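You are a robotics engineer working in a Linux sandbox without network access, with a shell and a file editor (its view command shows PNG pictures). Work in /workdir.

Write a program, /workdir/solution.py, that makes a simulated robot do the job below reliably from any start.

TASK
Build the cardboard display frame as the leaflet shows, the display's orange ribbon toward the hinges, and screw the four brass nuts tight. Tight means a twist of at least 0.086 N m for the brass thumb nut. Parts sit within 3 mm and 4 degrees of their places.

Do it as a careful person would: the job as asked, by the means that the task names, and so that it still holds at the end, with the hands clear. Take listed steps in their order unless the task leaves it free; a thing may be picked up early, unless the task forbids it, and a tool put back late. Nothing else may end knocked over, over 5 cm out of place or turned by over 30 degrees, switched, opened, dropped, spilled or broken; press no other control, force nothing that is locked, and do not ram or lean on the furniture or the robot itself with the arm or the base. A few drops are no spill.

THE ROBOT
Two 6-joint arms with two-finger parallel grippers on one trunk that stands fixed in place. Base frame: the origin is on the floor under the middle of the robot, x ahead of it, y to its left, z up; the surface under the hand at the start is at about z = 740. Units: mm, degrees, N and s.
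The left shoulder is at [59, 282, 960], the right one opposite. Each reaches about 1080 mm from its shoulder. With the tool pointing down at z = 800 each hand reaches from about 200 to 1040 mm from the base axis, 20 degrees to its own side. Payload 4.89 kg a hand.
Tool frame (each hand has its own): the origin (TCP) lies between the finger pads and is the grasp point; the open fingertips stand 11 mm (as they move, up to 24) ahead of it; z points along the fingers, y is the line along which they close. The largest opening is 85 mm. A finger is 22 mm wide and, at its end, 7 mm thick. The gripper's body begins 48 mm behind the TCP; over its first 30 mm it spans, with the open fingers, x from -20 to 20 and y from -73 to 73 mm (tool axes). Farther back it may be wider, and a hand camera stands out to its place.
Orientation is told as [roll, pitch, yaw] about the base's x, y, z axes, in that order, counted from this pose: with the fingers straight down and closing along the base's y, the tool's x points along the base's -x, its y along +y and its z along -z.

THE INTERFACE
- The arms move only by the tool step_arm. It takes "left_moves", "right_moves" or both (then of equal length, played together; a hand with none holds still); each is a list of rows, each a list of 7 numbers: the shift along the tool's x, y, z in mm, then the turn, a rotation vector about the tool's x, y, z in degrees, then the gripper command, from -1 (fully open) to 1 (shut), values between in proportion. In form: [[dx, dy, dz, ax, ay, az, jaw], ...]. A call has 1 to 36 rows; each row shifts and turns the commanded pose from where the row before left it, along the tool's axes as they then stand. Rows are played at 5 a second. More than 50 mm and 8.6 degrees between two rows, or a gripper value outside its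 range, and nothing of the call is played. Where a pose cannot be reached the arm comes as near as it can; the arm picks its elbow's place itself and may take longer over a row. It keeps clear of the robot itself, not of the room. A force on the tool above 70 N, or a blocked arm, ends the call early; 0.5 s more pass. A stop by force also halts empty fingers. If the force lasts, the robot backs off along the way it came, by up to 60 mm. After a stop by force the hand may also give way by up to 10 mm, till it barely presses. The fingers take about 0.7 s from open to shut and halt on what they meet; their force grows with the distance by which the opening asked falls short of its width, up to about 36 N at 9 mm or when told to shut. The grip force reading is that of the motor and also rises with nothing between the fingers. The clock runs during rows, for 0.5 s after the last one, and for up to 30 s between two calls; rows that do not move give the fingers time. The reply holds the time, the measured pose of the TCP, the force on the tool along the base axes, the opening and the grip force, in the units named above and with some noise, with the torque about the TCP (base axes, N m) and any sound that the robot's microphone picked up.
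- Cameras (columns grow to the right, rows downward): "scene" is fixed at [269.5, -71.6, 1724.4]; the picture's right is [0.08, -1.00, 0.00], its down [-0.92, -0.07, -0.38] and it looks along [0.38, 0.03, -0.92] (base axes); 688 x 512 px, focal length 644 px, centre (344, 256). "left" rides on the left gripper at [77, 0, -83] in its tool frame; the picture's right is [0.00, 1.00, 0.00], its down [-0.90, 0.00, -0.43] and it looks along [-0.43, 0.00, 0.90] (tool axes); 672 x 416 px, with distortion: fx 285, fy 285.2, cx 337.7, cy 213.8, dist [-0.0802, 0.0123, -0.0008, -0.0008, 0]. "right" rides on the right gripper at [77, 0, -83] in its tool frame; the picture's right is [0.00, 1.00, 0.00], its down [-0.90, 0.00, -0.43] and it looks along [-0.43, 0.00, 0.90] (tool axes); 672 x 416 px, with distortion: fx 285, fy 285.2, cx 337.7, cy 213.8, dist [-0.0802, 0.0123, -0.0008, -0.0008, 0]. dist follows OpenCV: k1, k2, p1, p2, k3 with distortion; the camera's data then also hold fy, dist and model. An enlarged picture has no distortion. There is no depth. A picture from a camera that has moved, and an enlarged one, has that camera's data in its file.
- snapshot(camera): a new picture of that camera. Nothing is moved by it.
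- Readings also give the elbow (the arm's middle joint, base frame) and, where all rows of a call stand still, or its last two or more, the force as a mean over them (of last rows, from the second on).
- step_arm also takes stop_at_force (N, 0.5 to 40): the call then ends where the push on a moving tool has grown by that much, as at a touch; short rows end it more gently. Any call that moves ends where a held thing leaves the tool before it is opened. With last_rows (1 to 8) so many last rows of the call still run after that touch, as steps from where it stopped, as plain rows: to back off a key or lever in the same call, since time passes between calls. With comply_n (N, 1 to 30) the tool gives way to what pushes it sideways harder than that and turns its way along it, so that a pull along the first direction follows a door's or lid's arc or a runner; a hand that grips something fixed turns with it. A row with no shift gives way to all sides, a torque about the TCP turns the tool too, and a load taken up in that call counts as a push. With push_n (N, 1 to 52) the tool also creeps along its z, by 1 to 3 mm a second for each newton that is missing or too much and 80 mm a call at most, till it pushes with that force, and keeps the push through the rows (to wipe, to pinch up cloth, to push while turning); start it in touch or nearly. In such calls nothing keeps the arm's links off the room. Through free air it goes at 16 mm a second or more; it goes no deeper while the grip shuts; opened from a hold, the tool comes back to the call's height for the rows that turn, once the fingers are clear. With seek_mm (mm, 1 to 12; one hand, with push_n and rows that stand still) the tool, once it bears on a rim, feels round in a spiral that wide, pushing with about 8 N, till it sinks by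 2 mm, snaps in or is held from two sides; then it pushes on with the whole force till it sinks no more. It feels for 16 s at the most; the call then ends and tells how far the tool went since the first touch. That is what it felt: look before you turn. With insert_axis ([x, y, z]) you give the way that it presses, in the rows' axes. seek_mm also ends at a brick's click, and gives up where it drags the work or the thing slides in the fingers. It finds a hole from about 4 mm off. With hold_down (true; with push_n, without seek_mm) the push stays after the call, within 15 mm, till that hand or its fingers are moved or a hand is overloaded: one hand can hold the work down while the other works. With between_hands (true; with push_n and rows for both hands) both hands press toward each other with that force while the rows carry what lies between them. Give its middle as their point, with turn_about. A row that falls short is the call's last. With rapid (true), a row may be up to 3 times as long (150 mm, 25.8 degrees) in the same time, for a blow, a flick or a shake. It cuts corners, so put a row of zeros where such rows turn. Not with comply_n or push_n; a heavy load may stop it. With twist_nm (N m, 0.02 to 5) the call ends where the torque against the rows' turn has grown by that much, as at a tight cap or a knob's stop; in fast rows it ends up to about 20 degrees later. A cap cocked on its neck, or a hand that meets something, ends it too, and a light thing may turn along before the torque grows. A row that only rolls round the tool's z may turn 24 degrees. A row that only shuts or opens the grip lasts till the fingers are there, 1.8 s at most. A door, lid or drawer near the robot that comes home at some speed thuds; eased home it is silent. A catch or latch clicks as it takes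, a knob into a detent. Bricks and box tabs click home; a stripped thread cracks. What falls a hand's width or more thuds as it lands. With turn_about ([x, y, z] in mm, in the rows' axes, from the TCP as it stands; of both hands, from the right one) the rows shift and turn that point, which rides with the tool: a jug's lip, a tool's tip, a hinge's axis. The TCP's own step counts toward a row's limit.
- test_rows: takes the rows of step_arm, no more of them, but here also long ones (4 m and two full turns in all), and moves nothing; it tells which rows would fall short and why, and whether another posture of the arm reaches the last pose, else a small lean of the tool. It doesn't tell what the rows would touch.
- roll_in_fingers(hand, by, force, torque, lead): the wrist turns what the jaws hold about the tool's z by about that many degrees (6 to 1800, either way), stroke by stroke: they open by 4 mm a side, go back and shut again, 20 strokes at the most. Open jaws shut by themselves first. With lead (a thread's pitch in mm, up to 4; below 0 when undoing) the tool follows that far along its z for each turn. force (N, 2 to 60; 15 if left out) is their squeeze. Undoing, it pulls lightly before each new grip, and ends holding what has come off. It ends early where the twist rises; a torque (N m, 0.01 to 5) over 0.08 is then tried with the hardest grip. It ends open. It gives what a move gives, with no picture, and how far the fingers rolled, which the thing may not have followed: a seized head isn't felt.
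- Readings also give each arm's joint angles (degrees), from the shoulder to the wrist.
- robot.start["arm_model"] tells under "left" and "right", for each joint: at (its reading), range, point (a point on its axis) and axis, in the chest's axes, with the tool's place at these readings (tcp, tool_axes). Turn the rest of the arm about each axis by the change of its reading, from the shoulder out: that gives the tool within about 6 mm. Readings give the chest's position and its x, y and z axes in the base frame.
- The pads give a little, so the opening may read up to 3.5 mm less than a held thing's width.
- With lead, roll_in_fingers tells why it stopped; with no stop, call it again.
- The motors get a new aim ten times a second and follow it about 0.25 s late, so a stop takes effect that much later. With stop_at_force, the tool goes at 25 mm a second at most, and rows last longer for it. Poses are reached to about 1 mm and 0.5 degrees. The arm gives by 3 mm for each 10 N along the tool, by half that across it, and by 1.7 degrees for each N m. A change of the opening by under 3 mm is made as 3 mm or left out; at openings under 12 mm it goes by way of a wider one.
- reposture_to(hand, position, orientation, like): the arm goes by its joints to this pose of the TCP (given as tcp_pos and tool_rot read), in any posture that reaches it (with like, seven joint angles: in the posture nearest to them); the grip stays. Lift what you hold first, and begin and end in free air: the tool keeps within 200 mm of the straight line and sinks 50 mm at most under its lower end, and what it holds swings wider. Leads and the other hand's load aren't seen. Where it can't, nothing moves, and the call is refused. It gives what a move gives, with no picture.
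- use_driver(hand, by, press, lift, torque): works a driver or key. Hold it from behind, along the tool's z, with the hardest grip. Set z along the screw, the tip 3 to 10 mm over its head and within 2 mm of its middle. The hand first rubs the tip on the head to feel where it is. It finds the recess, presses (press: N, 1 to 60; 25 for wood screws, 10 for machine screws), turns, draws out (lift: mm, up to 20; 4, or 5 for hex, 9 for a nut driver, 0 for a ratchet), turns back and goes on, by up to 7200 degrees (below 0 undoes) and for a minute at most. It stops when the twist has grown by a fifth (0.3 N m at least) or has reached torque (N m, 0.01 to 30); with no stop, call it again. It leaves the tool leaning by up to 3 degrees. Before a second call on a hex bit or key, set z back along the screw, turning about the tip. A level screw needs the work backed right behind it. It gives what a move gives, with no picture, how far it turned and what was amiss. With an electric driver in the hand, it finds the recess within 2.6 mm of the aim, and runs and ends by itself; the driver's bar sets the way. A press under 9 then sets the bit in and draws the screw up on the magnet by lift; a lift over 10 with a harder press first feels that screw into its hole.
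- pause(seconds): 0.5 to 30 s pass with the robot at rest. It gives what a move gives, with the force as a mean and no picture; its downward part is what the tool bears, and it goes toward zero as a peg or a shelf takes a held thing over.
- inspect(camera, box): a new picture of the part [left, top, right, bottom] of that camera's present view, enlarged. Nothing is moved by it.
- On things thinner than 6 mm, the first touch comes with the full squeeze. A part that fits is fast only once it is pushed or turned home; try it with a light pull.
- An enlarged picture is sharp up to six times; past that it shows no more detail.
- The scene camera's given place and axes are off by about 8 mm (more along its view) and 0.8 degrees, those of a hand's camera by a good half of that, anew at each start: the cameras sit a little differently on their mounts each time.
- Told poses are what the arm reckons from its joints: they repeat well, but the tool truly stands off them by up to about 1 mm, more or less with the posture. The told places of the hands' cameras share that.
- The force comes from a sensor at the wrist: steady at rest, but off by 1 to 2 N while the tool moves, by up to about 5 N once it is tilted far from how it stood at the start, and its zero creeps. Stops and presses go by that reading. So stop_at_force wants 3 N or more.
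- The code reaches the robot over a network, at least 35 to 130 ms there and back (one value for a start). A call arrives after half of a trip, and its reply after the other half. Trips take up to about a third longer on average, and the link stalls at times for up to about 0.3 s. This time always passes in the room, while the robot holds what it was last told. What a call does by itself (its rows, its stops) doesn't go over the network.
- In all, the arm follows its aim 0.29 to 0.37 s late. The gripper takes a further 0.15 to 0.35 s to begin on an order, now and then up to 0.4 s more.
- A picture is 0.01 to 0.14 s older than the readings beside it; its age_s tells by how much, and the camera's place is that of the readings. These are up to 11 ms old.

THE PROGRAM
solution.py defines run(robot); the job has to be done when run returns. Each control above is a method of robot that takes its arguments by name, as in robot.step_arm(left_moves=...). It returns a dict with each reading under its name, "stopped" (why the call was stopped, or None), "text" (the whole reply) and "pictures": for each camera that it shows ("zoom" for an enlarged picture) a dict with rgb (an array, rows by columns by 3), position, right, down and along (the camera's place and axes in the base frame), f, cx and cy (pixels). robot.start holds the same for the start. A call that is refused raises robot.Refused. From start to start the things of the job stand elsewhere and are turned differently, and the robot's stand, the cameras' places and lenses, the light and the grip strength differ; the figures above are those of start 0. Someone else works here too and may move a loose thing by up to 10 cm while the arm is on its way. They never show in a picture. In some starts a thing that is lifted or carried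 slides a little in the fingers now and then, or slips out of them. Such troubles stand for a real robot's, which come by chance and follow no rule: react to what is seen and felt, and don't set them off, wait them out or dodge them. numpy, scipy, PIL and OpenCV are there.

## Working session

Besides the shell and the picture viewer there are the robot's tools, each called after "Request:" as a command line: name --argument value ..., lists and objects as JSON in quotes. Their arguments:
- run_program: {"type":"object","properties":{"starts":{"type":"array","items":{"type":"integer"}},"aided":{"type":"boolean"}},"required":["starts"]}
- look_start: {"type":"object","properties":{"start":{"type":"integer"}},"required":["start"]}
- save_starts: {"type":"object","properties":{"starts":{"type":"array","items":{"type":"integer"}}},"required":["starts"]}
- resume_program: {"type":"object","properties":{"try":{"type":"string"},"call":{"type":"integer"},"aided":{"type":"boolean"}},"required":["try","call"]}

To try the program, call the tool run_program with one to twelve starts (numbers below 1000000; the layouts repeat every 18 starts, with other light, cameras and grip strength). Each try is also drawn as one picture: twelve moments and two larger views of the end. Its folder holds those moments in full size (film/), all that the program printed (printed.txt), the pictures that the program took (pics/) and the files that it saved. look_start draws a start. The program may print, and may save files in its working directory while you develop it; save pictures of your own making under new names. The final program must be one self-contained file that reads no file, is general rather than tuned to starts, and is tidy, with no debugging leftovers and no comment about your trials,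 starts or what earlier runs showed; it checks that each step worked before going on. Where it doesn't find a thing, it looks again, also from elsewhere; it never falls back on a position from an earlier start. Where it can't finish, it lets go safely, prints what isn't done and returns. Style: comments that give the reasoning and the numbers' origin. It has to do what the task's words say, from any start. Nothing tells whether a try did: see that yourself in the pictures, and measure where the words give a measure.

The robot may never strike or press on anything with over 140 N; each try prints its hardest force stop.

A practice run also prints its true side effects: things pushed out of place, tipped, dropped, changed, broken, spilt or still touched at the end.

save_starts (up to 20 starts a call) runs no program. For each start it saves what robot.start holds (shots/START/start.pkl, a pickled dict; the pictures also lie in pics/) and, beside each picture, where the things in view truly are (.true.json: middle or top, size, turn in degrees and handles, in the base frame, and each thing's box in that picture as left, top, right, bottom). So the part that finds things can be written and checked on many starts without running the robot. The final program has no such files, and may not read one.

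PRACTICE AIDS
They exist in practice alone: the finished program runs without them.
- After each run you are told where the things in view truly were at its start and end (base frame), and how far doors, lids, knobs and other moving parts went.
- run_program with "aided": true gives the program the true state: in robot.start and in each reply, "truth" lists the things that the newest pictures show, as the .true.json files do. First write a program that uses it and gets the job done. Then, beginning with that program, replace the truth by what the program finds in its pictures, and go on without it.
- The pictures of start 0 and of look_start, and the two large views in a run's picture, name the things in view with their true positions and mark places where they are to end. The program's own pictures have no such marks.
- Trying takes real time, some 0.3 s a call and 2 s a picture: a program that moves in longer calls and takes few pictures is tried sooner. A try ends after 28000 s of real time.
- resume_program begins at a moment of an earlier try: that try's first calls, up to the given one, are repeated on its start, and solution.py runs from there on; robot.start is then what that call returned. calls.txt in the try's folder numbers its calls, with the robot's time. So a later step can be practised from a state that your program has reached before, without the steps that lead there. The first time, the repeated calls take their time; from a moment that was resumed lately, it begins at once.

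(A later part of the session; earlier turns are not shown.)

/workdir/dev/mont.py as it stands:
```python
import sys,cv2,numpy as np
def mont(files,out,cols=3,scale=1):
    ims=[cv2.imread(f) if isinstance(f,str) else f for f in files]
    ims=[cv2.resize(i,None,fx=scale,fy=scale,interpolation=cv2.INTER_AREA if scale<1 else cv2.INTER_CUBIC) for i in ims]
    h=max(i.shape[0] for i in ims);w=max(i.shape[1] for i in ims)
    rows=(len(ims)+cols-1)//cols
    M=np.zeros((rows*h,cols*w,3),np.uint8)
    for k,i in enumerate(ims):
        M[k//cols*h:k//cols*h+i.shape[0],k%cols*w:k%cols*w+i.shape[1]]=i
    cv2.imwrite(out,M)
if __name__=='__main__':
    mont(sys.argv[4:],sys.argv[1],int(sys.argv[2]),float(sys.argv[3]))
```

```bash
cd /workdir; cat src/f_nuts.py; cat dev/dbg.py dev/sum.sh dev/build.py; ls runs | tail -20
```

```text
# ---------------------------------------------------------------- the nuts

NUT_OPENING, NUT_SQUEEZE = 27.0, 11.0
# Leans at which camera and knuckles stay clear of the table.
LEANS = np.arange(-25.0, 51.0, 5.0)
# A stroke uses nearly the whole range of the last joint, in rows of 24 degrees.
STROKE_ROWS = 13
STROKE_ADVANCE = NUT_PITCH * STROKE_ROWS * 24.0 / 360.0
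SEATED = LAYERS[-1][1] - NUT_BOTTOM
# Well over the 0.086 N m asked, for the sensor's error; under the 0.2 at which the pads slip.
FINAL_TWIST = 0.14


def nut_depth(axis_z):
    """How far a nut reaches below its middle, for this upward part of its axis."""
    slant = np.sqrt(1.0 - np.minimum(axis_z ** 2, 1.0))
    return np.maximum(NUT_TOP * np.abs(axis_z) + 7.6 * slant, -NUT_BOTTOM * axis_z + 5.2 * slant)


def keeps(reference, level_weight, height_weight):
    """Conditions for a fit from one view: the nut stays near this place, and keeps this axis."""
    def conditions(frame):
        shift = (frame[:3, 3] - reference[:3, 3]) * [level_weight, level_weight, height_weight]
        return np.concatenate([shift, 0.15 * np.degrees(frame[:3, 2] - reference[:3, 2])])
    return conditions


class Ground:
    """How far each place around a nut is from anything but bare table."""

    def __init__(self, views, nut, table_z):
        plans = [Plan([view], np.array([*nut[:2, 3], table_z + 2.0]), 160.0, 2.0) for view in views]
        self.points = plans[0].points
        # Fingers and shadows move between the views; what lies on the table does not.
        clutter = np.all([plan.clutter() for plan in plans], axis=0)
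        clutter &= np.linalg.norm(self.points[..., :2] - nut[:2, 3], axis=-1) > 10.0
        clutter = ndimage.binary_opening(clutter, np.ones((2, 2)))
        self.room = 2.0 * ndimage.distance_transform_edt(np.pad(~clutter, 1))[1:-1, 1:-1]

    def crowding(self, point, yaw):
        """How much stands where the open fingers would come down."""
        feet = carry(flat_pose(point, yaw), grid_points((-11, -4, 4, 11), (-20, -15, -10, 10, 15, 20)))
        index = np.rint((feet - self.points[0, 0])[:, :2] / 2.0).astype(int)
        return np.maximum(0.0, 4.0 - self.room[index[:, 0], index[:, 1]]).mean()

    def free_places(self, near):
        """Bare places with room for the fingers, the roomy and near ones first."""
        points, room = self.points[::4, ::4].reshape(-1, 3), self.room[::4, ::4].ravel()
        score = np.minimum(room, 40.0) - 0.08 * np.linalg.norm(points - near, axis=1)
        return [points[index] for index in np.argsort(-score) if room[index] > 20.0]


class Fastener:
    def __init__(self, bench):
        self.bench, self.room = bench, bench.room
        self.spots, self.misses = [], []
        self.begun, self.tight = set(), set()

    def fasten_all(self):
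        """All four nuts are begun before any is tightened. The frame lies loose on the table,
        so for the tightening one hand holds it down while the other turns."""
        bench = self.bench
        for _ in range(30):
            if len(self.begun) < len(HOLES) and bench.attempt(self.next_nut) is False:
                break
        left, right = bench.arms
        right_end = 1 if bench.plate[1, 0] < 0 else -1
        for worker, holder, end in ((right, left, right_end), (left, right, -right_end)):
            for _ in range(4):
                studs = [k for k in sorted(self.begun - self.tight) if HOLES[k, 0] * end > 0]
                if studs:
                    bench.attempt(self.tighten_end, worker, holder, end, studs)

    def stud(self, k, height):
        return carry(self.bench.plate, HOLES[k] + height * UP)

    def find_spots(self):
        """Places off the finished studs that may be nuts, and have not been gone to in vain three times."""
        bench = self.bench
        for views in bench.overviews():
            plate = bench.renew_plate(views, bench.table_plan(views, 2.0))
            taken = [carry(plate, HOLES[k] + SEATED * UP) for k in self.begun]
            spots = [spot for spot in NUT.spots(bench.table_plan(views, 1.0))
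                     if all(np.linalg.norm(np.cross(unit(spot - views[0].eye), spot - nut)) > 16.0 for nut in taken)
                     and np.linalg.norm(spot - plate[:3, 3]) < 450.0]
            self.spots = sorted((spot for spot in spots if self.missed(spot) < 3), key=self.missed)
            log("spots", [s[:2].round().tolist() for s in self.spots])  #D
            if self.spots:
                break
        bench.stale = False

    def missed(self, spot):
        return sum(np.linalg.norm(spot - miss) < 15.0 for miss in self.misses)

    def next_nut(self):
        """Takes one nut a step further: onto a stud, or first upright and within easy reach.
        Gives False when there is none left to be found."""
        bench = self.bench
        if bench.stale or not self.spots or self.missed(self.spots[0]):
            self.find_spots()
        if not self.spots:
            return False
        spot = self.spots.pop(0)
        arm = bench.use(min(bench.arms, key=lambda arm: arm.strain(pose(spot + 60.0 * UP, TOOL_DOWN)) - arm.outward * spot[1] / 100))
        bench.measure_stack(arm)
        self.misses.append(spot)
        nut, views = self.sight(arm, spot)
        for k in range(len(HOLES)):
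            if level_gap(pose(self.stud(k, 0.0)), nut) < 3.0 and self.on_stud(arm, k, nut[:3, 3]) is not None:
                return True
        ground = Ground(views, nut, bench.table_z)
        held, lean = self.pick(arm, nut, self.grips(arm, nut, ground))
        self.misses.pop()
        free = [k for k in range(len(HOLES)) if k not in self.begun and self.room.allows(arm, self.turning_pose(arm, self.stud(k, 70.0)))]
        # For turning, it must lie along the tool's axis with half its knurl between the pads.
        if free and tilt_of(held) > 174.0 and abs(held[0, 3]) < 2.5 and held[2, 3] < finger_reach(2 * NUT_RADIUS) + 0.5:
            self.begin(arm, held, max(free, key=lambda k: -arm.outward * self.stud(k, 0.0)[1]))
        else:
            self.lay_anew(arm, ground, held, lean)
        return True

    def sight(self, arm, spot):
        """The nut's pose from two sides, which also tells a nut from a drawing of one."""
        arm.opening = FULL_OPEN
        wides, nears, points = [], [], []
        for swing in (-50.0, 50.0):
            arm.travel(self.room.viewpoint(arm, spot, 105.0, arm.bearing(spot) + swing))
            wides.append(arm.look([spot], 110.0))
            seen = NUT.spots(Plan(wides[-1:], spot, 60.0, 1.0))
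            spot = min(seen, key=lambda point, spot=spot: np.linalg.norm(point - spot), default=None)
            if spot is None:
                raise Trouble("no nut lies where one seemed to be")
            points.append(spot)
            nears.append(arm.look([spot], 22.0))
        middle, miss = crossing([view.eye for view in wides], points)
        nut, share = NUT.find_pose(nears, middle)
        log("nut", arm.side, fmt(nut), "share %.2f miss %.1f" % (share, miss), middle.round(1))  #D
        if share < 0.6 or not 1.0 < nut[2, 3] - self.bench.table_z < 50.0:
            raise Trouble("what seemed to be a nut does not show as one from close by")
        self.room.include(nut[:3, 3] + NUT_RADIUS * heading(np.arange(0.0, 360.0, 45.0)))
        return nut, wides

    def grips(self, arm, nut, ground):
        """Grips across the knurl, best first: the tool's pose, and the lean at which to set the nut
        down again. A change of lean between taking and setting down tips the nut by as much."""
        middle, axis = nut[:3, 3], nut[:3, 2]
        standing = abs(axis[2]) > 0.97
        support = middle[2] - nut_depth(axis[2])
        # On the peg strip, 8 mm high, the fingertips stay above the pegs' 6 mm.
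        floor = support + (6.8 if 5.0 < support - self.bench.table_z < 11.0 else 0.8)
        azimuth = np.degrees(np.arctan2(axis[1], axis[0]))
        along_knurl = np.linspace(-NUT_TOP, NUT_TOP, 10)
        options = []
        sines, cosines = np.sin(np.radians(LEANS)), np.cos(np.radians(LEANS))
        for yaw, aside in itertools.product(np.arange(0.0, 360.0, 15.0) if standing else (azimuth, azimuth + 180.0), (0, -3, 3, -6, 6)):
            crowding = ground.crowding(middle + aside * heading(yaw), yaw)
            tipped = np.degrees(np.arctan2(axis @ heading(yaw), axis[2]))
            for lean, sin, cos in zip(LEANS, sines, cosines):
                depth = min(3.5 if standing else 5.0, (middle[2] - floor - 11.0 * abs(sin) - aside * sin) / cos)
                covered = (depth + along_knurl * np.cos(np.radians(tipped - lean)) > 0.0).sum()
                if covered < 5:
                    continue
                left = np.radians(np.abs(wrap(tipped + LEANS - lean)))
                fall = np.maximum(0.0, depth * cosines + 11.0 * np.abs(sines) + aside * sines - nut_depth(np.cos(left)))
                costs = np.degrees(left) + 1.5 * fall + 0.1 * np.abs(LEANS)
                axes = tool_axes(yaw, lean)
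                tool = pose(middle - axes @ [aside, 0.0, finger_reach(2 * NUT_RADIUS) - depth], axes)
                cost = costs.min() - covered + 0.1 * abs(lean) + 0.3 * abs(aside) + 15.0 * crowding
                # An upright nut that is taken straight and centred needs no setting down.
                cost -= 10.0 * (axis[2] > 0.97 and lean == aside == 0)
                options.append((cost + abs(wrap(yaw - arm.bearing(middle) - 40.0)) / 100, tool, LEANS[costs.argmin()]))
        chosen = []
        for _, tool, lean in sorted(options, key=lambda option: option[0]):
            distinct = all(abs(tool[:3, 1] @ other[:3, 1]) < 0.8 for other, _ in chosen)
            if distinct and self.room.allows(arm, tool) and self.room.allows(arm, raised(tool, 40.0)):
                chosen.append((tool, lean))
        return chosen

    def pick(self, arm, nut, grips):
        """Takes up the nut with the first grip that finds room. Gives the nut's pose in the tool's
        frame and that grip's lean for setting down."""
        for tool, lean in grips:
            arm.opening = NUT_OPENING
            arm.travel(raised(tool, 25.0))
            seen, share = fit([arm.look([nut[:3, 3]], 20.0)], NUT, nut, conditions=keeps(nut, 0.0, 3.0))
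            log("   over nut", fmt(seen), "share %.2f" % share, "tool", fmt(tool), "put lean", lean)  #D
            if share < 0.55 or gap(seen, nut)[0] > 4.0:
                raise Trouble("the nut is no longer where it was seen")
            tool = pose(seen[:3, 3] - nut[:3, 3]) @ tool
            arm.settle(raised(tool, 18.0))
            if arm.lower(tool, 4.0):
                # On something as low as the peg strip the tips still reach 3 mm down the knurl.
                if arm.tool[2, 3] > tool[2, 3] + 1.8 and fingertips(arm.tool, NUT_OPENING)[:, 2].max() > seen[2, 3] + 1.5:
                    arm.rise(25.0)
                    continue
                arm.rise(0.8)
            # 5 mm under the knurl's width gives about 18 N.
            if not 13.5 < arm.grip(NUT_SQUEEZE) < 17.0:
                raise Trouble(f"the fingers closed to {arm.read('grip_width')} mm, not on the nut")
            arm.way_back, held = arm.tool, inverse(arm.tool) @ seen
            held[1, 3] = 0.0
            arm.rise(30.0)
            return self.held_pose(arm, held), lean
        raise Trouble("the fingers find no way to the nut")

    @staticmethod
    def held_pose(arm, held):
        """Where the nut lies in the hand now. One view tells its distance poorly, so it is taken
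        to lie as deep between the pads as it did, as far as the picture allows."""
        view = arm.look([carry(arm.tool, held[:3, 3])], 20.0)
        expected = arm.tool_at(view) @ held
        frame, share = fit([view], NUT, expected, (4.0,) + NUT.reaches, keeps(expected, 0.0, 2.0))
        free = fit([view], NUT, frame)[0]  #D
        log("   nut held", fmt(inverse(arm.tool_at(view)) @ frame), "share %.2f" % share, "was", held[:3, 3].round(2), "free", fmt(inverse(arm.tool_at(view)) @ free), "w", arm.read("grip_width"), arm.read("grip_force"))  #D
        if share < 0.5:
            raise Trouble("the nut is not in the hand as it was")
        return inverse(arm.tool_at(view)) @ frame

    def lay_anew(self, arm, ground, held, lean):
        """Sets the nut down on bare table near the plate, from where it is taken again."""
        bench = self.bench
        for place in ground.free_places(bench.plate[:3, 3])[:150]:
            if min(other.strain(pose(place + 60.0 * UP, TOOL_DOWN)) for other in bench.arms) > 0.0:
                continue
            for swing in sorted(range(-150, 151, 30), key=abs):
                axes = tool_axes(yaw_of(arm.aim) + 180.0 + swing, lean)
                tool = pose(place - axes @ held[:3, 3], axes)
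                lowest = min(fingertips(tool, 2 * NUT_RADIUS)[:, 2].min(), place[2] - nut_depth((tool @ held)[2, 2]))
                tool = raised(tool, bench.table_z - lowest)
                if self.room.allows(arm, tool) and self.room.allows(arm, raised(tool, 55.0)):
                    log("   lay anew", fmt(tool), "nut", fmt(tool @ held))  #D
                    arm.travel(raised(tool, 20.0), hang=6.0)
                    arm.lower(raised(tool, -3.0), 3.5)
                    arm.way_back = None
                    arm.grip(NUT_OPENING + 6.0)
                    arm.rise(30.0)
                    self.spots.insert(0, place + 8.0 * UP)
                    return
        raise Trouble("there is no free place to set the nut down")

    @staticmethod
    def turning_pose(arm, point):
        """Fingers down, the last joint wound back for a whole stroke."""
        return pose(point, tool_axes(arm.bearing(point) + 12.0 * STROKE_ROWS))

    def begin(self, arm, held, k):
        """Sets the nut on the stud, whose tip enters it by 3 mm, and gives it two strokes."""
        over = self.turning_pose(arm, self.stud(k, STUD_TOP - NUT_BOTTOM))
        # From 22 mm up the camera sees the stud past the nut.
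        arm.travel(raised(over @ pose(-held[:3, 3]), 22.0), hang=6.0)
        over = pose(self.bench.stud_shift(arm, HOLES[k:k + 1])) @ over
        for _ in range(4):
            held = self.held_pose(arm, held)
            if (over @ held)[2, 2] < np.cos(np.radians(6.0)):
                raise Trouble("the nut lies aslant in the fingers")
            touching = over @ pose(-held[:3, 3])
            arm.settle(raised(touching, 4.0))
            touched = arm.lower(raised(arm.aim, -11.0), 4.0)
            sunk = touching[2, 3] - arm.tool[2, 3]
            log("   on stud", k, "touched", touched, "sunk %.2f" % sunk, (arm.tool[:2, 3] - touching[:2, 3]).round(2), arm.read("wrist_force"))  #D
            if not touched:
                raise Trouble("the nut met no stud")
            if sunk > 1.5:
                break
            # It stood on the tip, which tells how deep it really lies between the pads.
            held[2, 3] -= sunk
            arm.rise(7.0)
        else:
            raise Trouble("the nut does not go onto the stud")
        arm.way_back = None
        self.wind(arm, 2, held[:3, 3])
        left_at = carry(arm.tool, held[:3, 3])
        arm.rise(25.0)
        if self.on_stud(arm, k, left_at) is None:
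            raise Trouble("the nut does not sit on its stud")

    @staticmethod
    def wind(arm, strokes, centre=(0.0, 0.0, 0.0)):
        """Turns the nut clockwise, stroke by stroke, following its thread down, until it resists.
        centre is the nut's place in the tool's frame. Ends open; tells whether it resisted."""
        start, angles = arm.aim @ pose(centre), 24.0 * np.arange(STROKE_ROWS + 1)
        for stroke in range(strokes):
            depths = stroke * STROKE_ADVANCE + NUT_PITCH * angles / 360.0
            if stroke:
                # The way back starts from where the hand truly is, so that errors do not add up.
                arm.aim = arm.tool
                if arm.play([start @ nudge([0, 0, depths[0], 0, 0, angle]) @ inverse(pose(centre)) for angle in angles[::-1]]):
                    raise Trouble(f"the open hand was stopped beside the nut ({arm.reply['stopped']})")
            if arm.opening != NUT_SQUEEZE and not 13.5 < arm.grip(NUT_SQUEEZE) < 17.5:
                raise Trouble(f"the fingers closed to {arm.read('grip_width')} mm, not on the nut")
            forward = [start @ nudge([0, 0, depth, 0, 0, angle]) @ inverse(pose(centre)) for depth, angle in zip(depths, angles)]
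            # Running down takes up to 0.05 N m.
            stopped = arm.play(forward, twist_nm=0.09)
            log("   stroke", stroke, arm.tool[:3, 3].round(1), arm.read("wrist_force"), arm.read("wrist_torque"), arm.read("grip_width"))  #D
            arm.grip(NUT_OPENING)
            if stopped:
                return True
        return False

    def on_stud(self, arm, k, middle):
        """The pose of the nut that stands upright on this stud, or None. Notes which it was.
        middle is where to expect it, as the hand drags the loose frame a little."""
        arm.opening = max(arm.opening, NUT_OPENING + 16.0)
        arm.travel(self.room.viewpoint(arm, middle, 65.0, yaw_of(arm.aim) + 180.0))
        nut, share = fit([arm.look([middle], 20.0)], NUT, pose(middle), (4.0,) + NUT.reaches, keeps(pose(middle), 1.0, 0.3))
        log("   nut on stud", k, fmt(inverse(self.bench.plate @ pose(HOLES[k])) @ nut), "share %.2f" % share, "off expected", (nut[:3, 3] - middle).round(2))  #D
        if share < 0.5 or level_gap(nut, pose(middle)) > 3.5 or tilt_of(nut) > 7.0:
            self.begun.discard(k)
            return None
        self.begun.add(k)
        return nut

    def hold_frame(self, arm, end):
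        """Shut fingertips press with 10 N on the bezel's end bar, between two studs. The hand leans
        45 degrees outward, which leaves the other one room to turn."""
        plate = self.bench.plate
        arm.opening = 0.0
        for swing, (yaw, roll) in itertools.product((0, -25, 25, -50, 50), ((90, 45), (-90, -45))):
            axes = tool_axes(yaw_of(plate) + 90.0 * (1 + end) + swing + yaw, 0.0, roll)
            tool = pose(carry(plate, [64.0 * end, 0.0, 0.0]) - finger_reach(0.0) * axes[:, 2], axes)
            tool = raised(tool, plate[2, 3] + self.bench.stack_top - fingertips(tool, 0.0)[:, 2].min())
            if self.room.allows(arm, raised(tool, 8.0)) and self.room.allows(arm, raised(tool, 35.0)):
                arm.travel(arm.cleared(tool))
                touched = arm.lower(raised(tool, -5.0), 4.0)
                log("holder", arm.side, touched, fmt(arm.tool), "vs", fmt(tool))  #D
                if not touched or abs(arm.tool[2, 3] - tool[2, 3]) > 5.0:
                    raise Trouble("the holding hand does not find the bezel's top")
                arm.play([arm.aim] * 5, push_n=10.0, hold_down=True, insert_axis=(-axes[2]).round(4).tolist())
                return
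        raise Trouble(f"the {arm.side} hand cannot reach the frame to hold it")

    def tighten_end(self, worker, holder, end, studs):
        bench = self.bench
        if bench.stale:
            views = next(bench.overviews())
            bench.renew_plate(views, bench.table_plan(views, 2.0))
            bench.stale = False
        bench.measure_stack(bench.use(worker), end)
        self.hold_frame(holder, -end)
        for k in studs:
            self.tighten(worker, k, end)
        bench.park(worker)
        holder.rise(30.0)

    def tighten(self, arm, k, end):
        """Runs the nut down and twists it tight. It counts as tight when the wrist has felt the
        twist and the picture shows the nut down on the bezel; one just begun stands 3.5 mm higher."""
        twisted = False
        for _ in range(4):
            self.bench.measure_stack(arm, end)
            nut = self.on_stud(arm, k, self.stud(k, SEATED + 1.5))
            if nut is None:
                raise Trouble("a nut is missing from its stud")
            if twisted and nut[2, 3] < self.stud(k, SEATED + 1.8)[2]:
                self.tight.add(k)
                return
            # The fingertips end 1 mm above the knurl's lower rim.
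            tool = self.turning_pose(arm, nut[:3, 3] + (finger_reach(2 * NUT_RADIUS) - 3.5) * UP)
            arm.opening = NUT_OPENING
            arm.travel(raised(tool, 15.0))
            if arm.lower(tool, 4.0):
                raise Trouble("the fingers met something beside the nut")
            arm.settle(tool)
            twisted = self.wind(arm, 7)
            if twisted:
                # From the last joint's middle, with the hardest grip.
                arm.move(pose(arm.aim[:3, 3], tool_axes(arm.bearing(nut[:3, 3]) + 60.0)))
                stopped = arm.call("roll_in_fingers", hand=arm.side, by=360.0, force=36.0, torque=FINAL_TWIST, lead=NUT_PITCH)
                log("   final", [l for l in arm.reply["text"].split("\n") if l.startswith(("fingers", "strokes", "stopped"))])  #D
                arm.aim, twisted = arm.tool, "torque asked" in (stopped or "")
                arm.grip(NUT_OPENING)
            arm.rise(25.0)
        raise Trouble("a nut does not come tight")


def run(robot):
    bench = Bench(robot)
    fastener = Fastener(bench)
    if all(any(bench.attempt(bench.calibrate, arm) for _ in range(4)) for arm in bench.arms):
        Stacker(bench).lay_all()
    if bench.level == len(LAYERS):
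        __import__("pickle").dump(dict(start={k: v for k, v in robot.start.items() if k != "pictures"}, pics={c: {k: v for k, v in p.items() if k != "rgb"} for c, p in robot.start["pictures"].items()}, corr=[a.correction for a in bench.arms], plate=bench.plate, ground=bench.room.ground, t=CLOCK[0]), open("state.pkl", "wb"))  #D
        fastener.fasten_all()
    for arm in bench.arms:
        bench.attempt(bench.park, arm)
    undone = [f"lay the {part.name}" for part, _ in LAYERS[bench.level:]]
    if len(fastener.tight) < len(HOLES):
        undone.append(f"screw {len(HOLES) - len(fastener.tight)} of the nuts tight")
    log("end")  #D
    print("Not done: " + ", ".join(undone) + "." if undone else "The frame is built and its four nuts are tight.")
import sys,json,pickle,time,glob,os
sys.path.insert(0,'/workdir/dev')
from mont import mont
for _f in sorted(glob.glob('/workdir/src/[a-z]_*.py')): exec(compile(open(_f).read(),_f,'exec'))
np.set_printoptions(suppress=True,linewidth=200)
def pic(run,n):
    f=glob.glob(f'/workdir/runs/{run}*/pics/{n:03d}_*.json')
    f=[x for x in f if 'true' not in x][0]
    P=json.load(open(f));P['rgb']=cv2.imread(f[:-4]+'png')[...,::-1];return P
def fmt(T): return '%s yaw %.2f tilt %.2f'%(T[:3,3].round(2),yaw_of(T),tilt_of(T))
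def draw(v,part=None,frame=None,reach=1.2,s=1.5,gain=1.0):
    im=cv2.resize(np.clip(v.rgb[...,::-1]*gain,0,255).astype(np.uint8),None,fx=s,fy=s,interpolation=cv2.INTER_CUBIC)
    if part is not None:
        e=part.edges(v,frame,reach)
        dots(im,v.project(carry(frame,e.points)),(255,0,0),s)
        dots(im,e.pixels,(0,255,255),s)
    return im
def dots(im,px,col,s,r=1.2):
    for p in np.reshape(px,(-1,2)):
        if np.all(np.abs(p)<5000): cv2.circle(im,tuple(np.rint(((p+.5)*s-.5)*16).astype(int).tolist()),int(r*16),col,-1,cv2.LINE_AA,4)
def load(run):
    d=glob.glob(f'/workdir/runs/{run}')[0];J=json.load(open(d+'/log.json'))
    fs=sorted(f for f in glob.glob(d+'/pics/*.json') if 'true' not in f and not os.path.basename(f).startswith('000'))
    assert len(fs)==len(J['log']),(len(fs),len(J['log']))
    for e,f in zip(J['log'],fs):
        P=json.load(open(f));P['rgb']=cv2.imread(f[:-4]+'png')[...,::-1];e['pic']=P;e['file']=f
        if 'frame' in e: e['frame']=np.array(e['frame'])
    return J
DATA=[18,19,20,21,23,27,28,29,30,32,33,35]
CORR={int(k):nudge(np.array(v)) for k,v in json.load(open('/workdir/dev/corr.json')).items()}
def shot(run,k):
    """k-th enlarged picture of a run (the number in the log), from 1"""
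    d=glob.glob(f'/workdir/runs/{run}*')[0]
    fs=sorted((f for f in glob.glob(d+'/pics/*_zoom.json')),key=lambda f:int(os.path.basename(f).split('_')[0]))
    f=fs[k-1];P=json.load(open(f));P['rgb']=cv2.imread(f[:-4]+'png')[...,::-1];P['file']=f
    if os.path.exists(d+'/poses.txt'):
        for l in open(d+'/poses.txt'):
            w=l.split()
            if int(w[0])==k: P['position']=[float(x) for x in w[1:]]
    return P
class Fake:
    Refused=Exception
    def __init__(s,run):
        S=pickle.load(open(glob.glob(f'/workdir/runs/{run}*')[0]+'/state.pkl','rb'));s.S=S
        s.start=dict(S['start']);s.start['pictures']={c:dict(p,rgb=np.zeros((512,688,3) if c=='scene' else (416,672,3),np.uint8)) for c,p in S['pics'].items()}
def arms_of(run):
    r=Fake(run);A=[Arm(r,'left'),Arm(r,'right')]
    for a,c in zip(A,r.S['corr']): a.correction=c
    return A
import re
def corr(run,side):
    for l in open(glob.glob(f'/workdir/runs/{run}*')[0]+'/log.txt'):
        if 'calibrated '+side in l:
            m=re.findall(r'\[([^\]]*)\]',l); c=nudge(np.array([float(x) for x in (m[0]+' '+m[1]).split()]))
    return c
#!/bin/bash
# usage: sum.sh run-prefix
for d in /workdir/runs/$1*; do echo "== $(basename $d)"; grep "PRINT\|SOUND\|lay anew\|lowered: touched True short [3-9]\|lowered: touched True short [1-9][0-9]\|rolled: 360\|sunk [-01]" $d/log.txt | cut -c1-${2:-130}; done
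"""usage: build.py [final]  -> solution.py (final: without the #D lines)"""
import sys,glob
src=''.join(open(f).read() for f in sorted(glob.glob('/workdir/src/[a-z]_*.py')))
if 'final' in sys.argv: src=''.join(l for l in src.splitlines(True) if not l.rstrip().endswith('#D'))
compile(src,'solution.py','exec')
open('/workdir/solution.py','w').write(src);print(len(src.splitlines()),'lines')
018_start4
019_start4
020_start17
020_start4
021_start17
021_start4
022_start17
022_start4
022_start8
023_start4
024_start4
025_start15
025_start2
025_start8
026_start0
026_start1
026_start11
026_start3
026_start5
026_start8
```

```bash
cd /workdir; cut -c1-200 runs/026_start1/log.txt | head -120
```

```text
5/9 overview plate [657.32  28.63 760.23] yaw -28.30 tilt 0.17
5/9 survey {'brown spacer': [array([441.,  94.]), array([ 771., -118.])], 'display': [], 'white frame': [array([ 702., -204.]), array([518., 174.])], 'green bezel': [array([600., 247.])]}
42/17 calibrated left brown spacer 8 [-4.28  2.98  7.83] [ 0.07 -0.12 -0.16] [451.91  84.95 754.92] yaw 136.45 tilt 0.05 [(194, 0.19), (202, 0.07), (189, 0.05), (178, 0.14), (192, 0.11), (184, 0.15), 
78/25 calibrated right white frame 8 [ 4.3  -1.72  5.31] [-0.49 -0.3  -0.25] [ 712.91 -209.78  755.52] yaw 140.02 tilt 0.10 [(228, 0.16), (228, 0.04), (195, 0.08), (201, 0.16), (223, 0.07), (225, 0.07
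86/28    joint [661.16  29.06 745.29] yaw -27.85 tilt 0.01 share 0.69
86/28 plate left [661.01  29.24 745.3 ] yaw -27.91 tilt 0.00 share 0.69
90/29 sighted brown spacer [451.86  84.82 754.57] yaw 136.46 tilt 0.19
92/30    over left [451.96  84.88 754.96] yaw 136.43 tilt 0.14 share 0.88 grasp [-0.    0.    5.73] yaw -0.00 tilt 180.00
102/31    held [0.32 0.06 5.93] yaw -0.20 tilt 179.74 share 0.69 w 78.0 18.5 sharp-rough [0. 0. 0.] [0. 0. 0.]
107/32    near studs [-0.02  0.15  0.  ] share 0.70
109/35    held [ 0.37 -0.08  5.9 ] yaw -0.09 tilt 179.69 share 0.63 w 78.0 18.6 sharp-rough [ 0.05 -0.11  0.03] [0.13 0.05 0.05]
114/35    hover [[-0.23, 0.7], [0.18, 0.69], [-0.24, -0.12], [0.18, -0.12]]
117/35    lowered: touched False short 0.8 entered 20.1 [[-0.5, 0.34], [-0.64, 0.34], [-0.5, 0.6], [-0.64, 0.6]]
122/40    joint [661.02  29.01 746.32] yaw -27.89 tilt 0.01 share 0.82
122/40 plate left [660.94  29.09 746.32] yaw -27.91 tilt 0.01 share 0.82
122/40 check brown spacer [[0.16, -0.1, -0.27], [0.19, -0.1, -0.39], [0.16, -0.15, 0.01], [0.19, -0.15, -0.12]] True
132/43    joint [661.63  29.09 747.07] yaw -27.94 tilt 0.01 share 0.83
132/43 plate right [661.53  29.18 747.07] yaw -27.95 tilt 0.01 share 0.83
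136/44 sighted brown spacer [ 780.54 -123.07  755.51] yaw 141.08 tilt 0.09
139/45    over right [ 780.41 -122.84  755.4 ] yaw 141.03 tilt 0.27 share 0.61 grasp [-0.    0.    5.73] yaw -0.00 tilt 180.00
149/46 PRINT Noticed: the brown spacer is not in the hand as it was.
149/46 TROUBLE in bring
156/46    stop right 159.2 stopped in row 9 (right hand): the force on the tool changed by as much as was asked; the commanded pose now l [ 0.  -0.4  1.2]
166/49 check: absent brown spacer
170/58 overview plate [656.81  28.75 759.98] yaw -28.24 tilt 0.05
170/58 survey {'brown spacer': [array([ 771., -118.])], 'display': [], 'white frame': [array([ 702., -204.]), array([518., 174.])], 'green bezel': [array([600., 247.])]}
180/61    joint [661.46  28.85 746.91] yaw -27.95 tilt 0.01 share 0.81
180/61 plate right [661.37  28.93 746.91] yaw -27.96 tilt 0.01 share 0.81
183/62 PRINT Noticed: the brown spacer is no longer where it was seen.
183/62 TROUBLE in bring
193/65 check: absent brown spacer
198/74 overview plate [657.    28.5  760.25] yaw -28.25 tilt 0.05
198/74 survey {'brown spacer': [array([ 771., -117.])], 'display': [], 'white frame': [array([ 702., -204.]), array([518., 174.])], 'green bezel': [array([600., 247.])]}
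207/77    joint [661.62  28.98 746.97] yaw -27.95 tilt 0.01 share 0.82
207/77 plate right [661.53  29.06 746.97] yaw -27.95 tilt 0.01 share 0.82
211/78 PRINT Noticed: the brown spacer is no longer where it was seen.
211/78 TROUBLE in bring
220/81 check: absent brown spacer
224/90 overview plate [656.74  28.84 759.9 ] yaw -28.24 tilt 0.05
224/90 survey {'brown spacer': [array([ 771., -118.])], 'display': [], 'white frame': [array([ 702., -204.]), array([518., 174.])], 'green bezel': [array([600., 247.])]}
235/93    joint [661.48  28.84 746.95] yaw -27.95 tilt 0.01 share 0.81
235/93 plate right [661.39  28.92 746.95] yaw -27.96 tilt 0.01 share 0.81
238/94 PRINT Noticed: the brown spacer is no longer where it was seen.
238/94 TROUBLE in bring
248/97 check: absent brown spacer
252/106 overview plate [657.06  28.42 760.32] yaw -28.22 tilt 0.04
252/106 survey {'brown spacer': [array([ 771., -118.])], 'display': [], 'white frame': [array([ 702., -204.]), array([518., 174.])], 'green bezel': [array([600., 247.])]}
262/109    joint [661.4   29.02 747.05] yaw -27.95 tilt 0.01 share 0.81
262/109 plate right [661.29  29.11 747.05] yaw -27.95 tilt 0.01 share 0.81
265/110 PRINT Noticed: the brown spacer is no longer where it was seen.
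265/110 TROUBLE in bring
275/113 check: absent brown spacer
279/122 overview plate [656.83  28.72 760.01] yaw -28.23 tilt 0.05
279/122 survey {'brown spacer': [array([ 771., -118.])], 'display': [], 'white frame': [array([ 702., -204.]), array([518., 174.])], 'green bezel': [array([600., 247.])]}
289/125    joint [661.73  28.89 746.89] yaw -27.94 tilt 0.01 share 0.82
289/125 plate right [661.62  28.99 746.89] yaw -27.94 tilt 0.01 share 0.82
292/126 PRINT Noticed: the brown spacer is no longer where it was seen.
292/126 TROUBLE in bring
301/129 check: absent brown spacer
305/138 overview plate [657.07  28.42 760.33] yaw -28.26 tilt 0.05
305/138 survey {'brown spacer': [array([ 771., -118.])], 'display': [array([846.,  53.])], 'white frame': [array([ 702., -204.]), array([518., 174.])], 'green bezel': [array([600., 247.])]}
315/141    joint [661.69  29.15 746.81] yaw -27.95 tilt 0.01 share 0.82
315/141 plate right [661.6   29.23 746.81] yaw -27.96 tilt 0.01 share 0.82
318/142 PRINT Noticed: the brown spacer is no longer where it was seen.
318/142 TROUBLE in bring
328/145 check: absent brown spacer
332/145 end
332/145 PRINT Not done: lay the brown spacer, lay the display, lay the white frame, lay the white frame, lay the green bezel, screw 4 of the nuts tight.
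```

```bash
cd /workdir; grep -n "holder" -A200 runs/026_start0/log.txt | cut -c1-220 | head -150
```

```text
135:592/198 holder left True [547.7 111.8 784.7] yaw -136.00 tilt 135.00 vs [547.53 111.85 786.26] yaw -136.25 tilt 135.00
136-595/201    joint [603.51  53.1  745.7 ] yaw -46.21 tilt 0.01 share 0.57
137-595/201 plate right [603.51  53.1  745.7 ] yaw -46.21 tilt 0.01 share 0.57
138-598/202    nut on stud 0 [-0.   -0.29 28.46] yaw 46.20 tilt 2.70 share 0.91 off expected [-0.21 -0.2   1.46]
139-608/202    stroke 0 [672.9  24.6 793.8] [ 1.6 -3.3  1.1] [0.06 0.06 0.  ] 15.7
140-620/202    stroke 1 [672.8  24.5 794.1] [ 1.2 -3.4  2.4] [0.06 0.2  0.  ] 15.7
141-631/202    stroke 2 [673.2  25.  792.3] [ 0.7 -0.2  1. ] [0.05 0.09 0.01] 16.0
142-642/202    stroke 3 [672.8  25.  792.9] [ 1.3 -2.5  1. ] [0.1  0.11 0.01] 15.7
143-650/202    stop right 653.7 stopped in row 13 (right hand): the torque grew by the amount asked; the commanded pose is now the measured on [ 1.8 -0.6  1.2]
144-654/202    stroke 4 [673.   25.7 791.9] [ 1.8 -0.6  1.2] [ 0.05  0.08 -0.08] 15.7
145-661/202    stop right 676.5 the twist at the wrist rose to the torque asked for [0.6 0.1 1. ]
146-676/202    final ['fingers rolled: 27.0', 'strokes: 2', 'stopped: the twist at the wrist rose to the torque asked for']
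147-682/205    joint [603.33  53.23 746.41] yaw -46.38 tilt 0.00 share 0.57
148-682/205 plate right [603.33  53.23 746.41] yaw -46.38 tilt 0.00 share 0.57
149-685/206    nut on stud 0 [ 0.31 -0.22 25.11] yaw 46.39 tilt 2.22 share 0.91 off expected [ 0.05 -0.37 -1.89]
150-687/209    joint [603.2   53.16 746.23] yaw -46.36 tilt 0.01 share 0.58
151-687/209 plate right [603.2   53.16 746.23] yaw -46.36 tilt 0.01 share 0.58
152-690/210    nut on stud 1 [ 0.06  0.15 28.1 ] yaw 46.40 tilt 2.49 share 0.92 off expected [0.15 0.05 1.1 ]
153-701/210    stroke 0 [628.1 -17.3 794.2] [ 1.7 -0.2  4.1] [0.03 0.13 0.01] 16.0
154-712/210    stroke 1 [628.3 -17.4 794.2] [ 1.3 -2.8  4.1] [-0.11  0.06  0.01] 15.7
155-724/210    stroke 2 [627.7 -17.8 792.2] [ 2.1 -4.1  0.3] [0.   0.11 0.01] 15.7
156-735/210    stroke 3 [628.3 -17.4 792.8] [ 1.8 -0.5  0.3] [0.1  0.12 0.01] 16.0
157-742/210    stop right 745.7 stopped in row 14 (right hand): the torque grew by the amount asked; the commanded pose is now the measured on [ 1.8 -0.2  1.1]
158-746/210    stroke 4 [627.6 -18.1 791.7] [ 1.8 -0.2  1.1] [ 0.    0.04 -0.09] 15.7
159-753/210    stop right 766.3 the twist at the wrist rose to the torque asked for [ 0.6 -0.3  0.7]
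160-766/210    final ['fingers rolled: 1.0', 'strokes: 2', 'stopped: the twist at the wrist rose to the torque asked for']
161-773/213    joint [603.55  52.86 746.11] yaw -46.54 tilt 0.01 share 0.58
162-773/213 plate right [603.55  52.86 746.11] yaw -46.54 tilt 0.01 share 0.58
163-775/214    nut on stud 1 [ 0.32  0.19 25.67] yaw 46.56 tilt 1.83 share 0.88 off expected [ 0.36 -0.1  -1.33]
164-786/217    joint [604.44  52.26 742.44] yaw -46.49 tilt 0.00 share 0.36
165-786/217 plate left [604.44  52.26 742.44] yaw -46.49 tilt 0.00 share 0.36
166-791/217    stop right 793.7 stopped in row 12 (right hand): the force on the tool changed by as much as was asked; the commanded pose now  [-0.3  0.9  2.7]
167:794/217 holder right True [660.9  -6.2 784.7] yaw 43.70 tilt 134.80 vs [660.35  -6.62 782.59] yaw 43.51 tilt 135.00
168-797/220    joint [604.41  51.9  742.38] yaw -46.43 tilt 0.01 share 0.38
169-797/220 plate left [604.41  51.9  742.38] yaw -46.43 tilt 0.01 share 0.38
170-800/221    nut on stud 2 [ 0.21 -0.12 30.92] yaw 46.40 tilt 2.62 share 0.91 off expected [ 0.06 -0.24  3.92]
171-815/221    stroke 0 [534.8  81.1 793.7] [-2.3  2.3  5.3] [0.08 0.11 0.01] 15.7
172-828/221    stroke 1 [537.5  78.3 790.3] [-0.1  0.4  0.7] [-0.07  0.02 -0.02] 15.1
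173-839/221    stroke 2 [536.7  79.7 791. ] [1.  0.  0.9] [-0.01  0.09 -0.01] 16.0
174-851/221    stroke 3 [536.5  79.5 789.4] [-1.9  0.3  1. ] [ 0.01  0.12 -0.01] 15.7
175-858/221    stop left 862.4 stopped in row 14 (left hand): the torque grew by the amount asked; the commanded pose is now the measured one [0.  1.2 1.4]
176-862/221    stroke 4 [536.8  80.3 789.7] [0.  1.2 1.4] [-0.16 -0.04 -0.09] 15.7
177-870/221    stop left 883.9 the twist at the wrist rose to the torque asked for [0.5 0.2 1.6]
178-884/221    final ['fingers rolled: 16.0', 'strokes: 2', 'stopped: the twist at the wrist rose to the torque asked for']
179-890/224    joint [605.72  51.92 742.4 ] yaw -46.63 tilt 0.00 share 0.38
180-890/224 plate left [605.72  51.92 742.4 ] yaw -46.63 tilt 0.00 share 0.38
181-893/225    nut on stud 2 [-0.07 -0.5  28.34] yaw 46.60 tilt 2.43 share 0.91 off expected [-0.41 -0.29  1.34]
182-903/225    stop left 904.3 stopped in row 3 (left hand): the torque grew by the amount asked; the commanded pose is now the measured one [ 1.7 -0.6  1.2]
183-904/225    stroke 0 [536.7  79.9 791.9] [ 1.7 -0.6  1.2] [ 0.06  0.09 -0.06] 16.0
184-910/225    stop left 922.1 the twist at the wrist rose to the torque asked for [ 0.3 -0.1  1. ]
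185-922/225    final ['fingers rolled: 1.0', 'strokes: 2', 'stopped: the twist at the wrist rose to the torque asked for']
186-929/228    joint [605.72  52.37 742.52] yaw -46.88 tilt 0.00 share 0.38
187-929/228 plate left [605.72  52.37 742.52] yaw -46.88 tilt 0.00 share 0.38
188-931/229    nut on stud 2 [-0.06 -0.52 28.54] yaw 46.87 tilt 1.96 share 0.93 off expected [-0.42 -0.31  1.54]
189-943/229    stop left 944.0 stopped in row 3 (left hand): the torque grew by the amount asked; the commanded pose is now the measured one [0.9 0.6 0.9]
190-944/229    stroke 0 [535.7  80.  792. ] [0.9 0.6 0.9] [-0.05  0.04  0.  ] 15.7
191-949/229    stop left 961.9 the twist at the wrist rose to the torque asked for [0.3 0.  1.6]
192-962/229    final ['fingers rolled: 1.0', 'strokes: 2', 'stopped: the twist at the wrist rose to the torque asked for']
193-969/232    joint [605.18  52.14 742.56] yaw -46.59 tilt 0.01 share 0.38
194-969/232 plate left [605.18  52.14 742.56] yaw -46.59 tilt 0.01 share 0.38
195-971/233    nut on stud 2 [-0.09 -0.39 28.21] yaw 46.56 tilt 2.44 share 0.96 off expected [-0.35 -0.2   1.21]
196-983/233    stop left 983.7 stopped in row 4 (left hand): the torque grew by the amount asked; the commanded pose is now the measured one [0.9 0.1 1.2]
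197-984/233    stroke 0 [536.8  80.2 791.6] [0.9 0.1 1.2] [0.   0.08 0.01] 15.7
198-989/233    stop left 1001.3 the twist at the wrist rose to the torque asked for [ 0.1 -0.1  1.2]
199-1001/233    final ['fingers rolled: 1.0', 'strokes: 2', 'stopped: the twist at the wrist rose to the torque asked for']
200-1004/233 PRINT Noticed: a nut does not come tight.
201-1004/233 TROUBLE in tighten_end
202-1016/242 overview plate [607.01  63.57 755.79] yaw -47.50 tilt 0.06
203-1022/245    joint [605.28  52.27 742.56] yaw -47.23 tilt 0.01 share 0.36
204-1022/245 plate left [605.28  52.27 742.56] yaw -47.23 tilt 0.01 share 0.36
205-1027/245    stop right 1030.1 stopped in row 13 (right hand): the force on the tool changed by as much as was asked; the commanded pose now  [-1.3  0.4  3.7]
206:1030/245 holder right True [660.7  -7.5 784.9] yaw 42.70 tilt 135.10 vs [660.42  -7.34 782.71] yaw 42.77 tilt 135.00
207-1034/248    joint [605.32  52.64 742.47] yaw -47.10 tilt 0.00 share 0.38
208-1034/248 plate left [605.32  52.64 742.47] yaw -47.10 tilt 0.00 share 0.38
209-1036/249    nut on stud 2 [-0.02 -0.21 28.39] yaw 47.07 tilt 2.59 share 0.94 off expected [-0.17 -0.13  1.39]
210-1047/249    stop left 1047.8 stopped in row 4 (left hand): the torque grew by the amount asked; the commanded pose is now the measured one [0.7 0.5 1.4]
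211-1048/249    stroke 0 [536.2  81.2 792.4] [0.7 0.5 1.4] [-0.06  0.1   0.  ] 15.7
212-1053/249    stop left 1065.5 the twist at the wrist rose to the torque asked for [ 0.1 -0.2  1. ]
213-1066/249    final ['fingers rolled: 1.0', 'strokes: 2', 'stopped: the twist at the wrist rose to the torque asked for']
214-1072/252    joint [606.2   52.77 742.58] yaw -47.08 tilt 0.00 share 0.40
215-1072/252 plate left [606.2   52.77 742.58] yaw -47.08 tilt 0.00 share 0.40
216-1075/253    nut on stud 2 [-0.18 -0.65 27.76] yaw 47.04 tilt 2.62 share 0.92 off expected [-0.6  -0.31  0.76]
217-1086/253    stop left 1087.7 stopped in row 4 (left hand): the torque grew by the amount asked; the commanded pose is now the measured one [-0.2 -0.3  1.5]
218-1088/253    stroke 0 [536.2  81.8 791.7] [-0.2 -0.3  1.5] [ 0.06 -0.06 -0.02] 15.7
219-1093/253    stop left 1105.3 the twist at the wrist rose to the torque asked for [-0.3  0.   0.8]
220-1105/253    final ['fingers rolled: 1.0', 'strokes: 2', 'stopped: the twist at the wrist rose to the torque asked for']
221-1112/256    joint [605.94  53.03 742.51] yaw -47.22 tilt 0.00 share 0.36
222-1112/256 plate left [605.94  53.03 742.51] yaw -47.22 tilt 0.00 share 0.36
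223-1115/257    nut on stud 2 [ 0.   -0.39 28.5 ] yaw 47.21 tilt 2.18 share 0.93 off expected [-0.29 -0.27  1.5 ]
224-1126/257    stop left 1127.2 stopped in row 4 (left hand): the torque grew by the amount asked; the commanded pose is now the measured one [ 0.6 -0.4  1.1]
225-1127/257    stroke 0 [538.   81.9 791.2] [ 0.6 -0.4  1.1] [ 0.07  0.   -0.03] 15.7
226-1132/257    stop left 1145.2 the twist at the wrist rose to the torque asked for [0.5 0.1 0.5]
227-1145/257    final ['fingers rolled: 1.0', 'strokes: 2', 'stopped: the twist at the wrist rose to the torque asked for']
228-1152/260    joint [606.6   52.94 742.32] yaw -47.69 tilt 0.00 share 0.39
229-1152/260 plate left [606.6   52.94 742.32] yaw -47.69 tilt 0.00 share 0.39
230-1155/261    nut on stud 2 [-0.15 -0.1  28.01] yaw 47.67 tilt 2.52 share 0.92 off expected [-0.17  0.04  1.01]
231-1165/261    stop left 1166.3 stopped in row 4 (left hand): the torque grew by the amount asked; the commanded pose is now the measured one [ 1.9 -0.1  1.4]
232-1166/261    stroke 0 [537.9  81.9 791.9] [ 1.9 -0.1  1.4] [ 0.06 -0.03  0.01] 16.0
233-1171/261    stop left 1184.6 the twist at the wrist rose to the torque asked for [ 0.1 -0.6  1.5]
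234-1185/261    final ['fingers rolled: 1.0', 'strokes: 2', 'stopped: the twist at the wrist rose to the torque asked for']
235-1188/261 PRINT Noticed: a nut does not come tight.
236-1188/261 TROUBLE in tighten_end
237-1200/270 overview plate [607.89  63.85 755.54] yaw -47.96 tilt 0.06
238-1206/273    joint [606.38  53.02 742.31] yaw -48.03 tilt 0.00 share 0.35
239-1206/273 plate left [606.38  53.02 742.31] yaw -48.03 tilt 0.00 share 0.35
240-1211/273    stop right 1214.3 stopped in row 13 (right hand): the force on the tool changed by as much as was asked; the commanded pose now  [-0.9  0.4  3.5]
241:1214/273 holder right True [662.9  -7.6 784.6] yaw 41.90 tilt 135.00 vs [660.68  -7.35 782.45] yaw 41.97 tilt 135.00
242-1219/276    joint [606.86  53.   741.37] yaw -47.81 tilt 0.00 share 0.34
243-1219/276 plate left [606.86  53.   741.37] yaw -47.81 tilt 0.00 share 0.34
244-1221/277    nut on stud 2 [-0.11 -0.52 28.77] yaw 47.77 tilt 2.57 share 0.91 off expected [-0.46 -0.27  1.77]
245-1233/277    stop left 1233.8 stopped in row 4 (left hand): the torque grew by the amount asked; the commanded pose is now the measured one [0.  0.3 0.9]
246-1234/277    stroke 0 [537.7  82.3 791.4] [0.  0.3 0.9] [-0.02 -0.03 -0.07] 15.7
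247-1239/277    stop left 1251.8 the twist at the wrist rose to the torque asked for [ 0.3 -0.5  1.1]
248-1252/277    final ['fingers rolled: 1.0', 'strokes: 2', 'stopped: the twist at the wrist rose to the torque asked for']
249-1259/280    joint [607.61  52.63 739.32] yaw -47.63 tilt 0.00 share 0.32
250-1259/282    joint [605.63  53.82 747.37] yaw -47.80 tilt 0.00 share 0.48
251-1259/282 plate left [605.63  53.82 747.37] yaw -47.80 tilt 0.00 share 0.48
252-1262/283    nut on stud 2 [ 0.05 -0.13 25.89] yaw 47.80 tilt 1.36 share 0.96 off expected [-0.06 -0.12 -1.11]
253-1264/286    joint [605.8   53.95 747.42] yaw -47.79 tilt 0.00 share 0.49
254-1264/286 plate left [605.8   53.95 747.42] yaw -47.79 tilt 0.00 share 0.49
255-1266/287    nut on stud 3 [ 0.3  -0.54 28.34] yaw 47.80 tilt 1.44 share 0.97 off expected [-0.19 -0.59  1.34]
256-1280/287    stroke 0 [583.6 125.1 796. ] [1.  0.3 4.4] [-0.02  0.07  0.  ] 15.7
257-1292/287    stroke 1 [582.4 124.5 795.7] [1.  0.3 4.2] [0.06 0.07 0.  ] 15.7
258-1303/287    stroke 2 [583.8 125.1 794.9] [0.7 0.2 4.3] [0.   0.05 0.  ] 16.0
259-1315/287    stroke 3 [582.4 124.5 794.6] [1.5 0.8 4.4] [-0.1   0.12  0.  ] 15.7
260-1322/287    stop left 1325.7 stopped in row 14 (left hand): the torque grew by the amount asked; the commanded pose is now the measured one [ 0.6 -1.2  1.7]
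261-1326/287    stroke 4 [582.7 124.8 793. ] [ 0.6 -1.2  1.7] [ 0.05  0.06 -0.07] 15.7
262-1333/287    stop left 1347.2 the twist at the wrist rose to the torque asked for [ 0.7 -0.1  2. ]
263-1347/287    final ['fingers rolled: 17.0', 'strokes: 2', 'stopped: the twist at the wrist rose to the torque asked for']
264-1354/290    joint [605.84  54.26 747.14] yaw -47.97 tilt 0.00 share 0.50
265-1354/290 plate left [605.84  54.26 747.14] yaw -47.97 tilt 0.00 share 0.50
266-1356/291    nut on stud 3 [-0.   -0.37 25.56] yaw 47.97 tilt 0.89 share 0.98 off expected [-0.27 -0.24 -1.44]
267-1366/291 end
268-1366/291 PRINT The frame is built and its four nuts are tight.
```

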